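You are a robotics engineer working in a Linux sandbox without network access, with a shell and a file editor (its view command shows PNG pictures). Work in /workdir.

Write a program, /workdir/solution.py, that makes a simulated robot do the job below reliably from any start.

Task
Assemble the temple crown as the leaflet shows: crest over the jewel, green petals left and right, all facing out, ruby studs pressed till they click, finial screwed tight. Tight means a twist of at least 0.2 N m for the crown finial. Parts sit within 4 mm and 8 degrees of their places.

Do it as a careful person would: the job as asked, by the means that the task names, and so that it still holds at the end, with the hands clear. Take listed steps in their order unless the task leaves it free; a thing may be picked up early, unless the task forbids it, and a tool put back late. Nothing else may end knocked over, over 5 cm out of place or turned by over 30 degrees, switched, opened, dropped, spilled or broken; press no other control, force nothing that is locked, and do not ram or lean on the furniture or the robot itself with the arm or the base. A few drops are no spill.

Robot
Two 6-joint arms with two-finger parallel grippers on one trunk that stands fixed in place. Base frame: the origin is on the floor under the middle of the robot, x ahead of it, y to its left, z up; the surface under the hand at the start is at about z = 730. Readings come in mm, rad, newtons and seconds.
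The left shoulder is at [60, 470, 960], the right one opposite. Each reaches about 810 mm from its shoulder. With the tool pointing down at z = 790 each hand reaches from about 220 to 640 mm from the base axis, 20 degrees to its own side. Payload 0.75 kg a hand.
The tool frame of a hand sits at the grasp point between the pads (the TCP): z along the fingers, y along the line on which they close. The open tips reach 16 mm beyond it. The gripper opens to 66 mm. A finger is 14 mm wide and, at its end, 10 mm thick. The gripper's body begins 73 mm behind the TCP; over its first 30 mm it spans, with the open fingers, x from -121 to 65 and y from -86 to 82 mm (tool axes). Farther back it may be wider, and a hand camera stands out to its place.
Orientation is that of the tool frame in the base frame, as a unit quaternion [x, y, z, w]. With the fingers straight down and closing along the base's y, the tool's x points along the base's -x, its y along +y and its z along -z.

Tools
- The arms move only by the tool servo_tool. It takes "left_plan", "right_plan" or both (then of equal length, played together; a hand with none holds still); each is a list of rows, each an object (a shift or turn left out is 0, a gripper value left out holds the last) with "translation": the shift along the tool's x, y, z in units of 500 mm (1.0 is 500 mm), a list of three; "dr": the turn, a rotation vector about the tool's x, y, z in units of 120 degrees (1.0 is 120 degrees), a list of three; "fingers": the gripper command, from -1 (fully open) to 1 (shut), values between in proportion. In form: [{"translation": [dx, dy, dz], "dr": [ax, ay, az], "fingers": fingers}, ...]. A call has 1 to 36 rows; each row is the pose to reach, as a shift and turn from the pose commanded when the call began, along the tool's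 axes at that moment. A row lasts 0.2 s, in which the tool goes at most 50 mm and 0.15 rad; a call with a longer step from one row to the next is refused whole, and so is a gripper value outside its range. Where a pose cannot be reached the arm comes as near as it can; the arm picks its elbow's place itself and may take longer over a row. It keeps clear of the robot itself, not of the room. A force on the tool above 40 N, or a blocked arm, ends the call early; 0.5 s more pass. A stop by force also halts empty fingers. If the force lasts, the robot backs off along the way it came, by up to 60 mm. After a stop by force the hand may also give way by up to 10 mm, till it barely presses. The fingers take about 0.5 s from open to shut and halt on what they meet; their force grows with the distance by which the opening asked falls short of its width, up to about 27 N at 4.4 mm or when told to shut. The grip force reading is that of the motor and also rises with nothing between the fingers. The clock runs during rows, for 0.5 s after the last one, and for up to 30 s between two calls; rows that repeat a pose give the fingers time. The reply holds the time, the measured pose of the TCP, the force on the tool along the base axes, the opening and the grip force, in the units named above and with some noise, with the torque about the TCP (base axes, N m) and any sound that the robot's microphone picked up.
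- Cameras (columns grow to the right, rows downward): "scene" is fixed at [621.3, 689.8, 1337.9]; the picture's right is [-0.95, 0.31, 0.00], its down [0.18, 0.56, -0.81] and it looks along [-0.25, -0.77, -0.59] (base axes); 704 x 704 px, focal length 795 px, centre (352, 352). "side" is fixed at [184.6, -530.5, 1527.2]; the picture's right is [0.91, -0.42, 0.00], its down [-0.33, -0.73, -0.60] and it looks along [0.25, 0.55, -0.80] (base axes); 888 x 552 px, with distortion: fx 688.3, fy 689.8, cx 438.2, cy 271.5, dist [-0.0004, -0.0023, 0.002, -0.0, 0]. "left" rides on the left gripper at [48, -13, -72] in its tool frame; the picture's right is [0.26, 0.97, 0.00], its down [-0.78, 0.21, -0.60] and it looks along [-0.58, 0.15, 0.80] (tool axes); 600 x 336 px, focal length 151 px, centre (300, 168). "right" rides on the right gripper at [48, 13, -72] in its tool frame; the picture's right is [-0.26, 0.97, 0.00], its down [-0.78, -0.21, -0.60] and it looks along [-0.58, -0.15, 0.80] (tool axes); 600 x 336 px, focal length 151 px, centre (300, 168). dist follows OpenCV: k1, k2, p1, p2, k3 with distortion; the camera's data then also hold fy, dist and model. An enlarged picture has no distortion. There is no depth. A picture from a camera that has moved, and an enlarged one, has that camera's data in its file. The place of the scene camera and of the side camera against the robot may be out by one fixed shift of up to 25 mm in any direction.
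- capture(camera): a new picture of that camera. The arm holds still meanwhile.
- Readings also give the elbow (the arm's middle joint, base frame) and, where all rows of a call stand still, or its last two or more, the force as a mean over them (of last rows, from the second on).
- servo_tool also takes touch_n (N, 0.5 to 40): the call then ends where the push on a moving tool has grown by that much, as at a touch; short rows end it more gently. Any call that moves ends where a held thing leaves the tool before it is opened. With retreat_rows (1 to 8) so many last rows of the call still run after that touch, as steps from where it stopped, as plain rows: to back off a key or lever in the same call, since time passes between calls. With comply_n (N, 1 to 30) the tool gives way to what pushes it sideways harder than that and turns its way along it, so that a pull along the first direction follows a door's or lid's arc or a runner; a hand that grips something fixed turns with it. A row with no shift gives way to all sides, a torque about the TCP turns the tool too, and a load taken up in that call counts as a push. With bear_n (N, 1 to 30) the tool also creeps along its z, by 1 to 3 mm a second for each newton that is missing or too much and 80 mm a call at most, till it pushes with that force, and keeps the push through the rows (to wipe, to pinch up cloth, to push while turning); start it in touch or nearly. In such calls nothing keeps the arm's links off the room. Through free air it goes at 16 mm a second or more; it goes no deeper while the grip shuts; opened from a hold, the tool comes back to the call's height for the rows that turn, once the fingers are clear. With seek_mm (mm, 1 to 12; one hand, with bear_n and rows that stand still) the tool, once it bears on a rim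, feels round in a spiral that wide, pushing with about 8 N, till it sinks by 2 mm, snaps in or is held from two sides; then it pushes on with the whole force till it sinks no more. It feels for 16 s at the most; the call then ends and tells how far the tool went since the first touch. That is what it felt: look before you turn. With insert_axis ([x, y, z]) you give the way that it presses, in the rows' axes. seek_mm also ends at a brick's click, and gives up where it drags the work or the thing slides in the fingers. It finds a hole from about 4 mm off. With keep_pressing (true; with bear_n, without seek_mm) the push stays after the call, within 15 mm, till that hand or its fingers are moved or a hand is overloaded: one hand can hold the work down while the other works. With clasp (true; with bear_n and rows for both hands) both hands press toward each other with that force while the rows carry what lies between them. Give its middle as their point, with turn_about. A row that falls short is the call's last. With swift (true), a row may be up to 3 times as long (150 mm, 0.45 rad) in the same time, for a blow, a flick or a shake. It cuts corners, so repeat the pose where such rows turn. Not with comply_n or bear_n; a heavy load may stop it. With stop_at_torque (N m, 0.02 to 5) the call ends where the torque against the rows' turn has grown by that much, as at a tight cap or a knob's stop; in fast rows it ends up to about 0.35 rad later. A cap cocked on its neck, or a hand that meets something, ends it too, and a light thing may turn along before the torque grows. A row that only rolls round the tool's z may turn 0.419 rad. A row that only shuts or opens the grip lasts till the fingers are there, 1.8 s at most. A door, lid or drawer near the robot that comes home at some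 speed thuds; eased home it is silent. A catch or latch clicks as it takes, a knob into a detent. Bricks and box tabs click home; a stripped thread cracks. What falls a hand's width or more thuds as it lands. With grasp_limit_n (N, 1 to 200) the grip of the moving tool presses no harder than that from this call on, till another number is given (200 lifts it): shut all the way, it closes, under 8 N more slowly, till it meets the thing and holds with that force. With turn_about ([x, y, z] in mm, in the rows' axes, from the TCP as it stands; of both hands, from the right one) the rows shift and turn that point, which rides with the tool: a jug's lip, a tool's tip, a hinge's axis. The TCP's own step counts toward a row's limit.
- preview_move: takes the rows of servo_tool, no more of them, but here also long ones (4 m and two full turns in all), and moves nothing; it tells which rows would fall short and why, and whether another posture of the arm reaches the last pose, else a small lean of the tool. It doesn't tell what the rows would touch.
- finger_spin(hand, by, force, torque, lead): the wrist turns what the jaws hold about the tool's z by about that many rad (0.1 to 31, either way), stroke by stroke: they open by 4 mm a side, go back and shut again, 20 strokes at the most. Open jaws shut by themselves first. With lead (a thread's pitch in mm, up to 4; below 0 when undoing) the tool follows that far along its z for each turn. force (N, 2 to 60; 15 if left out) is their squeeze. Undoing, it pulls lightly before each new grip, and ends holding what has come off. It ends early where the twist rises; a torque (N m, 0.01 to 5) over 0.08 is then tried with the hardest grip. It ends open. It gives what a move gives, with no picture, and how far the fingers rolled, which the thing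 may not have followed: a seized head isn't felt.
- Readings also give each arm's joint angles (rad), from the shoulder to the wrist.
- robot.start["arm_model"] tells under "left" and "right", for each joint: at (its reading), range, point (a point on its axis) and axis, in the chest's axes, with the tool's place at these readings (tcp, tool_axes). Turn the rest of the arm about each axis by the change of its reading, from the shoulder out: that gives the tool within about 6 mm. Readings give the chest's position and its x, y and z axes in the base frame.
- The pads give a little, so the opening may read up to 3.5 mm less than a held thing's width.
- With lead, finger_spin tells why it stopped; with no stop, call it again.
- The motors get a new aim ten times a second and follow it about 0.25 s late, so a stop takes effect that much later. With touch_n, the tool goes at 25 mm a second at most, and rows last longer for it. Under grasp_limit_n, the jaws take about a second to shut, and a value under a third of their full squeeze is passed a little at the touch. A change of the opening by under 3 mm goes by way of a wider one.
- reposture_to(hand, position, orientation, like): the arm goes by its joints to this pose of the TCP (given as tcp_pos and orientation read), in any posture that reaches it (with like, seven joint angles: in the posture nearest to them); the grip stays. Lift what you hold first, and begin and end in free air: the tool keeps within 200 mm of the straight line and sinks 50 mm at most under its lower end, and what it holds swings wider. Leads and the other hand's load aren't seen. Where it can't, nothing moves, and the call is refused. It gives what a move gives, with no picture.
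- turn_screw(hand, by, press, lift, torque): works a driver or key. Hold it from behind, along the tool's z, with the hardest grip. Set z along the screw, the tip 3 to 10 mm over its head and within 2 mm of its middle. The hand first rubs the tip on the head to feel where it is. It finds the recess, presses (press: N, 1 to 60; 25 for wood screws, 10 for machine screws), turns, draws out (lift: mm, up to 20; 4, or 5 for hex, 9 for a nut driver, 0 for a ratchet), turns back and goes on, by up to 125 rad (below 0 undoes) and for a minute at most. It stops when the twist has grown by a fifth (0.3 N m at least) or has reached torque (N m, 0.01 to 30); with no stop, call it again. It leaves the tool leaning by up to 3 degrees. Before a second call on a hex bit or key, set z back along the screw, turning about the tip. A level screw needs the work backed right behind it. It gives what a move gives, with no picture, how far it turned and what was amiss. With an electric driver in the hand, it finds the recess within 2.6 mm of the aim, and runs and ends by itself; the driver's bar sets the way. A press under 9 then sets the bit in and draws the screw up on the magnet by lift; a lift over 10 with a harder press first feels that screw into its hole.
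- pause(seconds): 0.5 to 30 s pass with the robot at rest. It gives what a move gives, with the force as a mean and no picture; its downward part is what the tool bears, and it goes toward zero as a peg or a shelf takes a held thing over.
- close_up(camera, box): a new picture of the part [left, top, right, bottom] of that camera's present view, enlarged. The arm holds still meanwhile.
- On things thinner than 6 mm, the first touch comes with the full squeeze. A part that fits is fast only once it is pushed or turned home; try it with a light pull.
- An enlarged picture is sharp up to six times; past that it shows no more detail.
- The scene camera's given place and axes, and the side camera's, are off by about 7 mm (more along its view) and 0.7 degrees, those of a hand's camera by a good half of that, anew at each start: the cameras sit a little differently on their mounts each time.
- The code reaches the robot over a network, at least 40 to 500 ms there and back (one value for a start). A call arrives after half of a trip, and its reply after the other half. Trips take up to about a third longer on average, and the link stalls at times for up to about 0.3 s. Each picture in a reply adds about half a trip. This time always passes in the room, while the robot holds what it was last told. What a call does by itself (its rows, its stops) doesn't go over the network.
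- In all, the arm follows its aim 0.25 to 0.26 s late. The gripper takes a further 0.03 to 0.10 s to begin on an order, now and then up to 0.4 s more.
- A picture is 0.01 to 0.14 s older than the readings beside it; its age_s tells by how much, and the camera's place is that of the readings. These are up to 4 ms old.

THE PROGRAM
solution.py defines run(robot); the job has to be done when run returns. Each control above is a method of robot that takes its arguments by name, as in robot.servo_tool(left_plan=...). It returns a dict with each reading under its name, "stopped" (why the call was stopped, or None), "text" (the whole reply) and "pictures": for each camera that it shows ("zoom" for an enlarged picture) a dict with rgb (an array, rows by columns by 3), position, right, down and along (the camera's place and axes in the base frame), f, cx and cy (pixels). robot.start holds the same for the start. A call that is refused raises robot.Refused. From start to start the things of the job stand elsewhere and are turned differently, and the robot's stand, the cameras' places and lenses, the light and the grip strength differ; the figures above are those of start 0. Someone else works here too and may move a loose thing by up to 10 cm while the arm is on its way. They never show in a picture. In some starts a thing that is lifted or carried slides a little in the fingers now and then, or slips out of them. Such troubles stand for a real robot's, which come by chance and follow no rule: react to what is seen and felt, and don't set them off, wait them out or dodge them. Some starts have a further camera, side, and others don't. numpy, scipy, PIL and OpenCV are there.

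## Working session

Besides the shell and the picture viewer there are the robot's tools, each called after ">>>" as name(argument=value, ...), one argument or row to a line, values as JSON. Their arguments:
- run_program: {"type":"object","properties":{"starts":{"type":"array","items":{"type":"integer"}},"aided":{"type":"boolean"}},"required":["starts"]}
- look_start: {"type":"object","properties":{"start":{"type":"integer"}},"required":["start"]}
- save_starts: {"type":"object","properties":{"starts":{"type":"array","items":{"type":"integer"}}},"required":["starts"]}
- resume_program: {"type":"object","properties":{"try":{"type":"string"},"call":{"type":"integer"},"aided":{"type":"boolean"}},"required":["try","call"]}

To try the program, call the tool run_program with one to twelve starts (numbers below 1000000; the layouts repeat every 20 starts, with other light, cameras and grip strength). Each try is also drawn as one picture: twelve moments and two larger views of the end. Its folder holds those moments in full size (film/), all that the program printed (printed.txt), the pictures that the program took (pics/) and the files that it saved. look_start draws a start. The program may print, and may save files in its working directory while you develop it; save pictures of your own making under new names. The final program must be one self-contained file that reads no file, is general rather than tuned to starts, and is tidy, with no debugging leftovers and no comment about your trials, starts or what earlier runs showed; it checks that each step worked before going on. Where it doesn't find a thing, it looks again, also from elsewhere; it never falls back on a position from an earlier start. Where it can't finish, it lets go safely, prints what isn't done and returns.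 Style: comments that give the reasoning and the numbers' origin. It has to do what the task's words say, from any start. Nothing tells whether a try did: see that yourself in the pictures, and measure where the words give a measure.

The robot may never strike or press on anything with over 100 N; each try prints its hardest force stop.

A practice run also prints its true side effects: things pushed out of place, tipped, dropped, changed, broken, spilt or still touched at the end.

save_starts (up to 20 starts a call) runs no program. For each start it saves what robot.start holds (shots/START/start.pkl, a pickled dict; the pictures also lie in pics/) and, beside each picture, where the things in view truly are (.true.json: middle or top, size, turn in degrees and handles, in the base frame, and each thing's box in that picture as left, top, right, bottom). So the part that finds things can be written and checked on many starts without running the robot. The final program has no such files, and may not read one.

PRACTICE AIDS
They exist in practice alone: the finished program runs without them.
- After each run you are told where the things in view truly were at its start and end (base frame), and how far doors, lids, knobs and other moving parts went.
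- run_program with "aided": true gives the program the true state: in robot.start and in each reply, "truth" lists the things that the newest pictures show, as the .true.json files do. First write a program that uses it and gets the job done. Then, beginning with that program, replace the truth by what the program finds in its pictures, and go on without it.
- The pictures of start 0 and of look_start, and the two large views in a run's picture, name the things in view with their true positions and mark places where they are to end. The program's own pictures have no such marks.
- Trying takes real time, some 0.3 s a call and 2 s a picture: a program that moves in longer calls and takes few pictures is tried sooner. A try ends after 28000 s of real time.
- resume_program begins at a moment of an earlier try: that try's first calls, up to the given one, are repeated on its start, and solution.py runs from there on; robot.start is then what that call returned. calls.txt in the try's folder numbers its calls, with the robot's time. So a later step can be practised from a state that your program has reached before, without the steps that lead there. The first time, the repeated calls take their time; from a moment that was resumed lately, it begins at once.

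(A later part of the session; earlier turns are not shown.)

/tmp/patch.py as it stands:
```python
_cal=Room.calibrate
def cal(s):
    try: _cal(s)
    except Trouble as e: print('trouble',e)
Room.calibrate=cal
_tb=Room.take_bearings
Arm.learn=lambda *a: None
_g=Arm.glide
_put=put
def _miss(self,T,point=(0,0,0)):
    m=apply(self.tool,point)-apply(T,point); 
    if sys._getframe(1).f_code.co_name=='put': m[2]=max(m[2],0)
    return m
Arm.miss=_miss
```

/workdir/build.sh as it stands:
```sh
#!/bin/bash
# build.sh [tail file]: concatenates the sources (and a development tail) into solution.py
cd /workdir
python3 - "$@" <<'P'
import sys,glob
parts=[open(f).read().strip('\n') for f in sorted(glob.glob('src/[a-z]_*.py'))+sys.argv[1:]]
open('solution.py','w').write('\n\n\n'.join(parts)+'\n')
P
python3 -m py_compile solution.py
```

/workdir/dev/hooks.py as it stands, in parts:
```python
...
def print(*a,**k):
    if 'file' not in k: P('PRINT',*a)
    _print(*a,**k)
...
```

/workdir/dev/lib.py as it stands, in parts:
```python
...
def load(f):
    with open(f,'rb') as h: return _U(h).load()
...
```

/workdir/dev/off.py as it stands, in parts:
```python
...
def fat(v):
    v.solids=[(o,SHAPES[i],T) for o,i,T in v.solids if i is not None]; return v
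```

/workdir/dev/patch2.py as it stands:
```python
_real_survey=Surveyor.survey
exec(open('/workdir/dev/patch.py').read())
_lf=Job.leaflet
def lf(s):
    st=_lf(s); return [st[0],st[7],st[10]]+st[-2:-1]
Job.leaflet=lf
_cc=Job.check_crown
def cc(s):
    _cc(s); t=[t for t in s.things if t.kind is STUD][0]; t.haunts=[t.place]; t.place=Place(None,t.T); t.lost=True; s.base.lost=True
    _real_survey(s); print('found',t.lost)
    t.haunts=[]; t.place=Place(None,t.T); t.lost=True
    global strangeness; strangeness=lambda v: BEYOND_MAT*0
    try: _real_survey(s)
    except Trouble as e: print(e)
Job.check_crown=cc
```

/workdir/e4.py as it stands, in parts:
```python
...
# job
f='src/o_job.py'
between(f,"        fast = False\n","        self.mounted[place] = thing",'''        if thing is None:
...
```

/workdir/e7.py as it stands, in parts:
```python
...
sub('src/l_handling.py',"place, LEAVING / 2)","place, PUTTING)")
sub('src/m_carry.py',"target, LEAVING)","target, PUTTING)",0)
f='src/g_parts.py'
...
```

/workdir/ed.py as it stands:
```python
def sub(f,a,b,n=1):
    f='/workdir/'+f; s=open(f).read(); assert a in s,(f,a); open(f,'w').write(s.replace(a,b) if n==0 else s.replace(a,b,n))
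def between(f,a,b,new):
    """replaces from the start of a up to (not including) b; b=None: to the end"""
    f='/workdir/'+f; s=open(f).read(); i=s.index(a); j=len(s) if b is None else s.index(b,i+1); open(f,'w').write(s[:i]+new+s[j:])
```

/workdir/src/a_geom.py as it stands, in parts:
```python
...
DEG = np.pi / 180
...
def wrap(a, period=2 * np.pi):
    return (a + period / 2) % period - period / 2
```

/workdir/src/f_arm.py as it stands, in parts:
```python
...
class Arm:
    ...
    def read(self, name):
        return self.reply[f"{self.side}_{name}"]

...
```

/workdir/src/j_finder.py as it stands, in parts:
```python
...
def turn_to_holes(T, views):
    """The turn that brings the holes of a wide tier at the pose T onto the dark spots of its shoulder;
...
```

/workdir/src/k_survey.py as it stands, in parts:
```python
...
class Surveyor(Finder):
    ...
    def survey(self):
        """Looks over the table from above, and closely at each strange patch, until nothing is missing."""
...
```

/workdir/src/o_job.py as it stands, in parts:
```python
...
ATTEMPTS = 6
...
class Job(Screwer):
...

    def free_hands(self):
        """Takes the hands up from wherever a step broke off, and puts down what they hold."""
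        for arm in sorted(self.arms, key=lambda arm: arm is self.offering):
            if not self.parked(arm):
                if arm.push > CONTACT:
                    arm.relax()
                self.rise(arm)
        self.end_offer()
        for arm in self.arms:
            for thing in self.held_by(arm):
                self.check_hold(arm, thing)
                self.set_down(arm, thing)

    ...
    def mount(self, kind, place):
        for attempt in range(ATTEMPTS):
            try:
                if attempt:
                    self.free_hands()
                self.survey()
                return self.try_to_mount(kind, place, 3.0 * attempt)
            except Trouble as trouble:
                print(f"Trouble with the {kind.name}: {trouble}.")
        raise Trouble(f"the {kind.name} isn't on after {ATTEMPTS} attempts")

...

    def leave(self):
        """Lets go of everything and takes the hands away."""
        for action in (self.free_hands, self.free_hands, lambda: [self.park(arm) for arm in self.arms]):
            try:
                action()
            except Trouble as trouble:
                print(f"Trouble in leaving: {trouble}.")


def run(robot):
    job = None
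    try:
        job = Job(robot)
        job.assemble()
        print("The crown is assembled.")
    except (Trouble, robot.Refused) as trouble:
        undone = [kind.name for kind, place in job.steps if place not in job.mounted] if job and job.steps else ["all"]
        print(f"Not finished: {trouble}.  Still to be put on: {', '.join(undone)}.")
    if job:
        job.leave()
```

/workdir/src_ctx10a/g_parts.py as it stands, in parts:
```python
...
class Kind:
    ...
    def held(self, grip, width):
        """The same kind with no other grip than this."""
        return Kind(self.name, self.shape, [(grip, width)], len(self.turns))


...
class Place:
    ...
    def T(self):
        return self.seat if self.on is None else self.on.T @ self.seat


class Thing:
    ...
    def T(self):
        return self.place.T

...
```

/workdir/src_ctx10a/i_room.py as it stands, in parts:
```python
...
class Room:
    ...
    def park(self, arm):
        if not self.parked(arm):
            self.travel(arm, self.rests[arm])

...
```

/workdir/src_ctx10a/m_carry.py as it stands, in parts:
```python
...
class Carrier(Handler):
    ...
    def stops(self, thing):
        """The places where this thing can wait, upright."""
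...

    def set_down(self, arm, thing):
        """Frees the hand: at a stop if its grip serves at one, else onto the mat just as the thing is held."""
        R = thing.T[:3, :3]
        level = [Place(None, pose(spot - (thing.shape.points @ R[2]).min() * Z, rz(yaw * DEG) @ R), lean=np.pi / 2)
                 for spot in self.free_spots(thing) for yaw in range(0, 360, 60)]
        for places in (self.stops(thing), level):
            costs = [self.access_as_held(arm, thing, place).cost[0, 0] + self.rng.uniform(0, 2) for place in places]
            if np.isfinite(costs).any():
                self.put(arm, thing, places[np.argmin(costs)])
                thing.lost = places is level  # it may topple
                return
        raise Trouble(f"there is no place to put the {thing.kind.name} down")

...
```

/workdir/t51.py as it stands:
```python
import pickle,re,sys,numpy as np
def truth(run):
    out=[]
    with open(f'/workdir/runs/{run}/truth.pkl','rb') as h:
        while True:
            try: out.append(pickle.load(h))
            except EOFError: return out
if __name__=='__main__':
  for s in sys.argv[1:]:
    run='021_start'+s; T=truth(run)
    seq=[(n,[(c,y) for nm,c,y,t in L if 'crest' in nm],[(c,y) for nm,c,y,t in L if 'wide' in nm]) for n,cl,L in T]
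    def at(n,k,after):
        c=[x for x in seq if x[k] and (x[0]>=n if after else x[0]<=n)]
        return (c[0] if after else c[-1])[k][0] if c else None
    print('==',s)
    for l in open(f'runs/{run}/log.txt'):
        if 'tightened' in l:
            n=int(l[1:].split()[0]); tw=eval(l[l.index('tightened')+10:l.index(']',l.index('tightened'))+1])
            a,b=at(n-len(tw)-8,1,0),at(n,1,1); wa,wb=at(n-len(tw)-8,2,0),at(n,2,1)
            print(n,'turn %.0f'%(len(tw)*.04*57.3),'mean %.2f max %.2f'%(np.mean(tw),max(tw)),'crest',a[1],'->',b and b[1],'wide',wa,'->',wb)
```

```bash
cd /workdir && cat t57.py; cat t64.py; cat dev/off.py; cat ed.py
```

```text
exec(open('/workdir/dev/off.py').read())
from t51 import truth as tru
import glob
def fat(v):
    v.solids=[(o,SHAPES[i],T) for o,i,T in v.solids if i is not None]; return v
SHAPES=[FINGERS[1],FINGERS[-1],HAND_BODY,LINK]+RACK_SHAPES+[k.shape for k in (BASE,RED_PETAL,GREEN_PETAL,CREST,HALO,WIDE_TIER,ROUND_TIER,RING,SMALL_TIER,STUD,FINIAL)]+[SLAB]
def darkest(T,views):
    angles=np.arange(360)*DEG
    P=apply(T,(STUD_CIRCLE+np.arange(-2,2.1,0.5))[:,None,None]*heading(angles)+WIDE_SHOULDER*Z)
    total,count=np.zeros(360),np.zeros(360)
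    for view in views:
        shown=view.shows(P[4]+Z)*1.0
        light=np.log(sample(view.rgb,view.project(P)).mean((0,2))+8)
        # hole 13 deg wide
        def mean(offsets): 
            w=sum(np.roll(shown,k) for k in offsets); return sum(np.roll(light*shown,k) for k in offsets)/np.maximum(w,1),w/len(offsets)
        (a,wa),(b,wb),(c,wc)=mean(range(-4,5)),mean(range(7,15)),mean(range(-14,-6))
        w=(wa*wb*wc>0.8)
        total+=w*(np.minimum(b,c)-a); count+=w
    s=total.reshape(6,60).sum(0)/(count.reshape(6,60).sum(0)+1)
    k=s.argmax(); far=np.abs(wrap((np.arange(60)-k)*DEG,60*DEG))>9*DEG
    return wrap((k-30)*DEG,60*DEG),s[k],s[far].max(),count.reshape(6,60).sum(0)[k]
if __name__=='__main__':
  for s in (22,23,24,26,27,29,31,32,33,36,37):
    run=f'021_start{s}'; TR=tru(run); out=[]
    for f in sorted(glob.glob(f'/workdir/runs/{run}/p*_widetier.pkl')+glob.glob(f'/workdir/runs/{run}/p*_rubystud.pkl')[:3]):
        views,things=load(f); n=int(f.split('/')[-1][1:5]); T=[T for nm,T in things if nm=='wide tier'][0]
        y=[x[2] for m,c,L in TR if m<=n for x in L if 'wide' in x[0]][-1]
        d,a,b,c=darkest(T,[fat(v) for v in views]); yaw=np.arctan2(T[1,0],T[0,0])
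        out.append('%s%.0f>%.0f(%.2f/%.2f n%d)'%(f[-12],wrap(yaw-(y+30)*DEG,60*DEG)/DEG,wrap(yaw+d-(y+30)*DEG,60*DEG)/DEG,a,b,c))
    print(s,' '.join(out))
exec(open('/workdir/t60.py').read().split("if __name__")[0])
class FA: pass
for s in sys.argv[1:]:
    run='021_start'+s
    for job,n,t,views,tool,x in held(run):
        if s=='38' and n>260: break
        A=FA(); A.tool=tool; T0=t.T; c=time.time()
        ok=job.measure_in_hand(A,t,views); g=gap(T0,t.T)
        e=norm(t.middle+job.o-x[1]) if x else -1; tilt=np.arccos(min(t.T[2,2],1))/DEG
        if not ok or e>2.3 or (x and abs(tilt-x[3])>4) or norm(g[:3])>3.5 or norm(g[3:])>7*DEG:
            print(s,n,t.kind.name.split()[0],len(views),'v ok',ok,'tilt %.0f true'%tilt,x and x[3],'e %.1f'%e,g[:3],g[3:]/DEG,'%.1fs'%(time.time()-c),flush=True)
print('end')
# offline environment: all sources + dev lib
import glob,os
os.environ.setdefault('OMP_NUM_THREADS','1')
for _f in sorted(glob.glob('/workdir/src/[a-z]_*.py')): exec(compile(open(_f).read(),_f,'exec'))
exec(open('/workdir/dev/lib.py').read().replace("LOG=open('log.txt','w')","LOG=sys.stdout"))
sys.path.insert(0,'/workdir')
from mont import mont
def draw(view,E=None,scale=1,col=(0,255,0),img=None,r=1):
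    if img is None: img=cv2.resize(view.rgb[...,::-1],None,fx=scale,fy=scale,interpolation=cv2.INTER_CUBIC).copy()
    if E is not None and len(E):
        E=E[view.sees(E[:,:3],-50)]
        for u in (view.project(E[:,:3])+0.5)*scale-0.5: cv2.circle(img,(int(u[0]*8),int(u[1]*8)),int(r*8),col,-1,cv2.LINE_AA,3)
    return img
def ol(shape,T,view): return placed(T,shape.outline(apply(inv(T),view.eye)))
def crop(view,img,P,half,scale=1):
    u=((view.project(P)+.5)*scale).astype(int); im=cv2.copyMakeBorder(img,half,half,half,half,cv2.BORDER_CONSTANT)
    u=np.clip(u,0,np.array(img.shape[1::-1])); return im[u[1]:u[1]+2*half,u[0]:u[0]+2*half]
def rectify(view,P,half=(35,35),k=10,normal=None):
    """picture resampled on the vertical plane through P; grid every 5 mm"""
    n=unit((view.eye-P)*[1,1,0]) if normal is None else normal; e=np.cross(Z,n)
    a,b=np.meshgrid(np.arange(-half[0],half[0],1/k),np.arange(half[1],-half[1],-1/k))
    Q=P+a[...,None]*e+b[...,None]*Z
    im=sample(view.rgb,view.project(Q))[...,::-1].copy()
    for x in range(-half[0]//5*5,half[0],5): cv2.line(im,(int((x+half[0])*k),0),(int((x+half[0])*k),8 if x%10 else 16),(0,255,255))
    return im
def trace(run):
    out=[]
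    with open(f'/workdir/runs/{run}/trace.pkl','rb') as h:
        while True:
            try: out.append(pickle.load(h))
            except EOFError: return out
def plot(series,size=(1700,150),lim=None,labels=()):
    """series: list of panels; each a list of (y array, colour)"""
    ims=[]
    for k,panel in enumerate(series):
        im=np.full((size[1],size[0],3),255,np.uint8); lo=min(np.min(y) for y,c in panel); hi=max(np.max(y) for y,c in panel)
        if lim: lo,hi=lim[k] if isinstance(lim,list) else lim
        f=lambda v:(size[1]-5-(v-lo)/(hi-lo+1e-9)*(size[1]-10))
        for g in range(int(lo//5*5),int(hi)+1,5): cv2.line(im,(0,int(f(g))),(size[0],int(f(g))),(120,)*3 if g==0 else (225,)*3)
        for y,c in panel:
            pts=np.c_[np.linspace(5,size[0]-5,len(y)),f(np.asarray(y))].astype(np.int32); cv2.polylines(im,[pts],False,c,1,cv2.LINE_AA)
            for p in pts: cv2.circle(im,tuple(map(int,p)),2,c,-1)
        cv2.putText(im,f'{labels[k] if labels else k} {lo:.0f}..{hi:.0f}',(5,14),0,0.5,(0,0,0)); cv2.rectangle(im,(0,0),(size[0]-1,size[1]-1),(0,0,0)); ims.append(im)
    cv2.imwrite('/workdir/v/a.png',np.vstack(ims))
KINDS={k.name:k for k in (BASE,RED_PETAL,GREEN_PETAL,CREST,HALO,WIDE_TIER,ROUND_TIER,RING,SMALL_TIER,STUD,FINIAL)}
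def overlay(f,size=450,zoom=1.25,fit=True,all=False,kind=None,prior=None):
    v=load(f) if isinstance(f,str) else f; name,T=v.things[0]; sh=(kind or KINDS[name]).shape; v.solids=[]
    if fit:
        ft=fit_outline([v],sh.outline,T,(8,5,3,2),belief(2,2) if prior is None else prior); T=ft.T
    m=apply(T,sh.middle); k=size/2/(sh.radius*zoom*v.f/norm(m-v.eye))
    img=draw(v,ol(sh,T,v),k,r=1.2)
    if all:
        for n,TT in v.things[1:]: img=draw(v,ol(KINDS[n].shape,TT,v),k,(255,255,0),img,1)
    im=crop(v,img,m,size//2,k).copy(); cv2.putText(im,(os.path.basename(f)[:9] if isinstance(f,str) else '')+(f' {ft.share:.2f}' if fit else ''),(3,14),0,0.5,(0,0,255)); return im
def sheet(ims,cols,out='/workdir/v/a.png'):
    ims=list(ims); ims+=[ims[0]*0]*(-len(ims)%cols); cv2.imwrite(out,np.vstack([np.hstack(ims[i:i+cols]) for i in range(0,len(ims),cols)]))
def refine(make,x0,views,step=0.6,rounds=3,prior=None):
    """coordinate search of shape parameters; views: [(view,T)]"""
    views=[list(v) for v in views]; x=np.array(x0,float)
    def score(x,keep=False):
        sh=make(x); tot=0;n=0
        for p in views:
            v,T=p; f=fit_outline([v],sh.outline,T,(4,3,2) if keep else (2,),belief(2,2) if prior is None else prior)
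            if keep: p[1]=f.T
            E=ol(sh,f.T,v); E=E[v.shows(E[:,:3],['me'])]; u,nn,ok=find_edges(v,E,3); r=((u-v.project(E[:,:3]))*nn).sum(1)
            tot+=(ok*np.exp(-r**2/2/0.8**2)).mean()
        return tot/len(views)
    for r in range(rounds):
        best=score(x,True); best=score(x)
        for i in range(len(x)):
            for s in (1,-1):
                moved=False
                while True:
                    y=x.copy(); y[i]+=s*step; sc=score(y)
                    if sc>best+1e-4: best,x,moved=sc,y,True
                    else: break
                if moved: break
        print(np.round(x,2).tolist(),round(best,3)); step*=0.55
    return x,views
def with_fingers(f):
    v=load(f); fi=[T for o,_,T in v.solids if o in('left','right')]; so=[]
    for side in('left','right'):
        Ts=[T for o,_,T in v.solids if o==side]; so+=[(side,sh,T) for sh,T in zip([FINGERS[1],FINGERS[-1],HAND_BODY,LINK,LINK],Ts)]
    v.solids=so+[(o,KINDS[o].shape,T) for o,_,T in v.solids if o in KINDS and norm(T[:3,3]-v.things[0][1][:3,3])>0.01]
    return v
SHAPES=[FINGERS[1],FINGERS[-1],HAND_BODY,LINK]+RACK_SHAPES+[k.shape for k in (BASE,RED_PETAL,GREEN_PETAL,CREST,HALO,WIDE_TIER,ROUND_TIER,RING,SMALL_TIER,STUD,FINIAL)]+[SLAB]
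def fat(v):
    v.solids=[(o,SHAPES[i],T) for o,i,T in v.solids if i is not None]; return v
def sub(f,a,b,n=1):
    f='/workdir/'+f; s=open(f).read(); assert a in s,(f,a); open(f,'w').write(s.replace(a,b) if n==0 else s.replace(a,b,n))
def between(f,a,b,new):
    """replaces from the start of a up to (not including) b; b=None: to the end"""
    f='/workdir/'+f; s=open(f).read(); i=s.index(a); j=len(s) if b is None else s.index(b,i+1); open(f,'w').write(s[:i]+new+s[j:])
```

```bash
cd /workdir && python3 - <<'E'
from ed import *
sub('src/m_carry.py','''    def set_down(self, arm, thing):
        """Frees the hand: at a stop if its grip serves at one, else onto the mat just as the thing is held."""''','''    def set_down(self, arm, thing, anyhow):
        """Frees the hand: at a stop if its grip serves at one; else, or anyhow, onto the mat just as the thing is held."""''')
sub('src/m_carry.py','for places in (self.stops(thing), level):','for places in ([] if anyhow else self.stops(thing), level):')
sub('src/o_job.py','def free_hands(self):','def free_hands(self, anyhow):')
sub('src/o_job.py','self.set_down(arm, thing)','self.set_down(arm, thing, anyhow)')
sub('src/o_job.py','''                    self.free_hands()
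                self.survey()''','''                    self.free_hands(attempt > 3)
                self.survey()''')
sub('src/o_job.py','''            except Trouble as trouble:
                print(f"Trouble with''','''            except (Trouble, self.robot.Refused) as trouble:
                print(f"Trouble with''')
between('src/o_job.py','    def leave(self):','def run(robot)','''    def leave(self):
        """Lets go of everything and takes the hands away."""
        for attempt in range(ATTEMPTS):
            try:
                self.free_hands(attempt > 1)
                for arm in self.arms:
                    self.park(arm)
                return
            except (Trouble, self.robot.Refused) as trouble:
                print(f"Trouble in leaving: {trouble}.")


''')
E
cat > t65.py <<'E'
exec(open('/workdir/dev/off.py').read())
from t51 import truth as tru
import glob
for s in (22,23,24,26,27,29,31,32,33,36,37):
    run=f'021_start{s}'; TR=tru(run); out=[]
    for f in sorted(glob.glob(f'/workdir/runs/{run}/p*_widetier.pkl')+glob.glob(f'/workdir/runs/{run}/p*_rubystud.pkl')[:3]):
        views,things=load(f); n=int(f.split('/')[-1][1:5]); T=[T for nm,T in things if nm=='wide tier'][0]
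        y=[x[2] for m,c,L in TR if m<=n for x in L if 'wide' in x[0]][-1]
        d=turn_to_holes(T,[fat(v) for v in views]); yaw=np.arctan2(T[1,0],T[0,0])
        out.append('%s%.0f>%.0f%s'%(f[-12],wrap(yaw-(y+30)*DEG,60*DEG)/DEG,wrap(yaw+d-(y+30)*DEG,60*DEG)/DEG,'' if d else '*'))
    print(s,' '.join(out))
E
python3 t65.py 2>&1 | tail -20; cat t64a.txt t64b.txt
```

```text
22 w0>0* w-0>-0* w0>2 w-0>-0* r-0>-0* r-0>-0* r-0>-0*
23 w-0>-0* w-0>-0* w-0>-0* w1>1* r-0>-0* r-0>-0* r-0>-0* w-0>-0*
24 w-1>-2 w-0>-0* w-0>1 w-0>-0* r-29>1 r-0>-0* r0>1 w0>0*
26 w0>0* w0>0* w-0>-0* w0>0* r-0>-0* r-0>-0* r0>0*
27 w-0>-0* w-0>-0* w-0>-0* w-0>-0* r0>0* r-0>-0* r-0>-0* w0>0*
29 w-24>0 w-29>-0 w23>-0 w0>0* r-0>-0* r-0>-0* r-0>-0* w-0>-0*
31 w0>0* w0>0* w0>0* w1>1* r1>1* r-0>-0* r-0>-0* w0>0*
32 w-1>-2 w-1>-1* w-0>-0* w0>0* r-0>-0* r-0>2 r-0>-0* w0>0*
33 w-5>-1 w-0>-0* w2>2* w0>0* w-0>-1 r-0>-0* r-0>-0* r-0>-0*
36 w1>1* w1>1* w-0>-0* w-0>-0* w-3>-3* w-1>-1* w-0>-0* r0>0* r0>0* r0>1 w1>1*
37 w0>0* w0>0* w-0>1 w1>1* r0>1 r-0>-0* r0>0*
22 328 green 2 v ok True tilt 1 true 1 e 0.5 [-0.9 -0.1 -3.5] [-0.4  1.   0.6] 1.3s
22 531 ruby 3 v ok True tilt 8 true None e -1.0 [-0.4  2.   0.6] [8.1 1.9 0.1] 2.2s
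22 621 ruby 3 v ok True tilt 7 true None e -1.0 [-1.7  1.5  0.3] [3.9 6.  0.1] 2.3s
22 698 ruby 2 v ok True tilt 21 true 17 e 1.1 [ 0.1 -2.9  0.6] [-21.8  -0.6  -0.2] 4.1s
22 847 ruby 1 v ok True tilt 3 true 2 e 2.6 [0.1 0.1 2.6] [-2.5 -0.2 -0.1] 0.5s
22 886 round 2 v ok True tilt 3 true 4 e 1.1 [-2.2  3.5  1.6] [ 1.   2.4 -0.2] 1.1s
22 1036 finial 1 v ok True tilt 3 true None e -1.0 [ 2.6 -0.7 -3.6] [ 2.1 -0.7  0. ] 2.8s
23 639 ruby 2 v ok True tilt 10 true None e -1.0 [-0.2  1.3  0.6] [9.9 0.5 0. ] 1.0s
23 897 finial 2 v ok False tilt 1 true None e -1.0 [-0.2  0.5 -0.1] [-0.3 -0.6  0.4] 5.6s
23 1123 halo 2 v ok False tilt 1 true 0 e 2.0 [-0.6 -1.3 -1.8] [-1.4  0.1 -0.3] 6.0s
24 462 ruby 1 v ok True tilt 10 true 9 e 1.4 [-0.1 -2.  -0.5] [-10.4   1.3  -0. ] 0.6s
24 470 ruby 2 v ok False tilt 1 true 1 e 0.6 [-0.1  0.4  0.4] [-0.7 -0.3 -0. ] 2.7s
24 739 ruby 2 v ok True tilt 8 true 5 e 1.1 [0.2 0.6 0.9] [-6.3  5.4  0.3] 1.0s
24 976 finial 1 v ok False tilt 2 true None e -1.0 [ 0.7 -0.1 -1.5] [0.2 2.4 0.2] 2.0s
38 234 red 1 v ok True tilt 5 true 21 e 2.9 [-1.9  0.5 -0.8] [3.1 3.3 1.8] 0.4s
38 257 red 1 v ok True tilt 1 true 19 e 1.6 [-0.2  0.3 -0.2] [1.2 0.  0.5] 0.5s
37 521 ruby 2 v ok True tilt 7 true None e -1.0 [0.  2.5 1.6] [8.  0.7 0.3] 1.1s
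37 598 ruby 2 v ok True tilt 4 true 0 e 1.3 [0.1 0.2 0.8] [-3.5  2.2 -0.1] 1.3s
37 636 ruby 1 v ok True tilt 17 true 13 e 0.7 [ 0.2 -2.6 -0.1] [-16.8  -0.4  -0.1] 2.5s
37 646 ruby 1 v ok True tilt 25 true 20 e 0.9 [ 4.8 -1.   0.2] [ -7.9 -24.5  -0.3] 2.2s
37 686 ruby 1 v ok True tilt 4 true 0 e 0.9 [ 0.1 -1.5  0.6] [-4. -0.  0.] 0.6s
37 764 round 2 v ok True tilt 3 true 1 e 2.3 [-0.5 -1.6  2.4] [0.9 1.5 0.1] 1.3s
36 476 wide 3 v ok True tilt 1 true 1 e 0.7 [-0.1  0.3 -6.7] [ 0.4 -0.   2.5] 8.6s
36 608 ruby 2 v ok True tilt 8 true None e -1.0 [-0.3  1.8  0.2] [8.3 0.8 0.1] 1.1s
36 731 ruby 2 v ok True tilt 8 true None e -1.0 [ 0.  -1.1  0.2] [-7.6  0.1  0.1] 1.2s
36 871 small 2 v ok True tilt 4 true 2 e 5.1 [-0.2 -0.9 -6.2] [-2.7  0.1 -0. ] 4.1s
36 1306 halo 3 v ok False tilt 0 true 0 e 0.8 [0. 0. 0.] [0. 0. 0.] 8.3s
33 441 wide 2 v ok True tilt 1 true 1 e 6.3 [ 0.6  0.5 -6.9] [ 0.5  0.8 -2.5] 7.9s
```

```bash
cd /workdir && cat dev/mock.py dev/patch.py
```

```text
# kinematic stand-in for the robot, to catch Python errors: python3 dev/mock.py START
import pickle,sys,os,json,glob,numpy as np
S=int(sys.argv[1]); os.makedirs(f'/tmp/m_start{S}',exist_ok=True); os.chdir(f'/tmp/m_start{S}')
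exec(compile(open('/workdir/solution.py').read(),'/workdir/solution.py','exec'))
class Mock:
    class Refused(Exception): pass
    def __init__(s):
        s.start=pickle.load(open(f'/workdir/shots/{S}/start.pkl','rb')); s.r={k:v for k,v in s.start.items() if k!='pictures'}; s.r['text']=''; s.held={}; s.r['left_wrist_force']=s.r['right_wrist_force']=[0,0,0]
        s.start['truth']=[t for f in glob.glob(f'/workdir/shots/{S}/pics/*.true.json') for t in json.load(open(f))['things']]
        s.T={h:pose(s.r[h+'_tcp_pos'],Rotation.from_quat(s.r[h+'_orientation']).as_matrix()) for h in('left','right')}
        s.mount={h:inv(s.T[h])@View(s.start['pictures'][h]).told for h in s.T}; s.cmd=dict(s.T)
    def servo_tool(s,left_plan=None,right_plan=None,**o):
        for h,p in(('left',left_plan),('right',right_plan)):
            if not p: continue
            assert len(p)<=36; last=s.cmd[h]
            for row in p:
                T=s.cmd[h]@pose(np.array(row['translation'])*500,rot(np.array(row['dr'])*120*DEG)); g=gap(last,T); last=T
                assert norm(g[:3])<=50 and norm(g[3:])<=0.15,g
            s.cmd[h]=last; s.T[h]=T=last.copy(); s.r['clock']+=0.2*len(p)+0.7
            s.r[h+'_tcp_pos']=T[:3,3].tolist(); s.r[h+'_orientation']=Rotation.from_matrix(T[:3,:3]).as_quat().tolist(); s.r[h+'_gripper_width']=max(33*(1-p[-1]['fingers']),s.held.get(h,3))
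        return dict(s.r)
    def finger_spin(s,**k): return dict(s.r)
    def reposture_to(s,**k): return dict(s.r)
    def close_up(s,camera,box):
        p=dict(s.start['pictures'][camera]); H,W=p['rgb'].shape[:2]; k=W/(box[2]-box[0])
        M=np.array([[k,0,-box[0]*k],[0,k,-box[1]*k]]); p['rgb']=cv2.warpAffine(p['rgb'],M,(W,H))
        p['f']*=k; p['cx']=(p['cx']-box[0])*k; p['cy']=(p['cy']-box[1])*k
        if camera in s.T:
            C=s.T[camera]@s.mount[camera]; p.update(position=C[:3,3],right=C[:3,0],down=C[:3,1],along=C[:3,2])
        return dict(pictures={'zoom':p},text='',stopped=None)
if len(sys.argv)>2: exec(sys.argv[2])
run(Mock())
_cal=Room.calibrate
def cal(s):
    try: _cal(s)
    except Trouble as e: print('trouble',e)
Room.calibrate=cal
Arm.learn=lambda *a: None
Finder.note=lambda *a: None
_m=Finder.seek
def meas(s,things,*a,**k):
    f=_m(s,things,*a,**k); f.T=things[0].T; f.share=0.9; return f
Finder.seek=meas
_v=verdict
def verdict(*a,**k):
    f=_v(*a,**k); f.share=0.9; f.sought=100; return f
_g=Arm.grip
def grp(s,o,**k):
    r=_g(s,o,**k)
    if o==0: s.reply[s.side+'_gripper_width']=ROBOT._r.held[s.side]=ROBOT._r.r[s.side+'_gripper_width']=sys._getframe(1).f_locals.get('width',26 if sys._getframe(1).f_code.co_name=='screw_down' else 3)
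    return r
Arm.grip=grp
_paint=paint
def paint(kind,T,views):
    _paint(kind,T,views)
    if T[0,0]>0.9: return 'green' if norm(T[:2,3]-[-50,-220])<1 or norm(T[:2,3]-[20,-290])<1 else 'red'
def survey(s):
    tr={t['name']:t for t in ROBOT.start['truth']}
    for t in s.missing():
        x=tr.get(t.kind.name)
        if x is None: t.place=Place(None,pose([200,150,0]))
        else:
            R=rz((x['yaw']+30)*DEG)@rx(np.pi*(x['tilt']>150)); t.place=Place(None,pose(np.array(x['centre'])-s.o-R@t.shape.middle,R))
        t.lost=False
Surveyor.survey=survey
Arm.push=property(lambda s: 7.0 if 'put' in [sys._getframe(1).f_code.co_name] else 0.0)
_tw=[0]
def twist(arm): _tw[0]+=1; return 0.3*(_tw[0]>25)
_mh=Screwer.measure_height
def mh(s,*a): _mh(s,*a); return 5-_tw[0]/5
Screwer.measure_height=mh
_sn=[0]
def snapped(x): _sn[0]+=1; return _sn[0]>5
```

```bash
cd /workdir && pkill -f t64.py; ./build.sh dev/lib.py dev/hooks.py dev/full.py && time timeout 570 python3 dev/mock.py 1 "exec(open('/workdir/dev/patch2.py').read())" 2>&1 | tail -20; grep -a "CRASH" -A25 /tmp/m_start1/log.txt | head -40; grep -a "PRINT\|DONE" /tmp/m_start1/log.txt | cut -c1-150
```

```text
[37 62] PRINT trouble the left hand's camera doesn't make out the tray
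[83 127] DONE crest truth [] model [290.   24.  807.5] base [0. 0.] 0.0 cpu 32
[128 178] DONE wide tier truth [] model [342.  24. 809.] base [0. 0.] 0.0 cpu 53
[166 219] DONE ruby stud truth [] model [370.6   7.5 822.1] base [0. 0.] 0.0 cpu 71
[199 253] PRINT Trouble with the finial: the finial sits askew in the fingers.
[557 779] PRINT Trouble with the finial: the finial doesn't come tight on its seat.
[845 1226] PRINT Trouble with the finial: the finial doesn't come tight on its seat.
[1133 1674] PRINT Trouble with the finial: the finial doesn't come tight on its seat.
real	9m30.030s
user	14m44.326s
sys	0m31.612s
```

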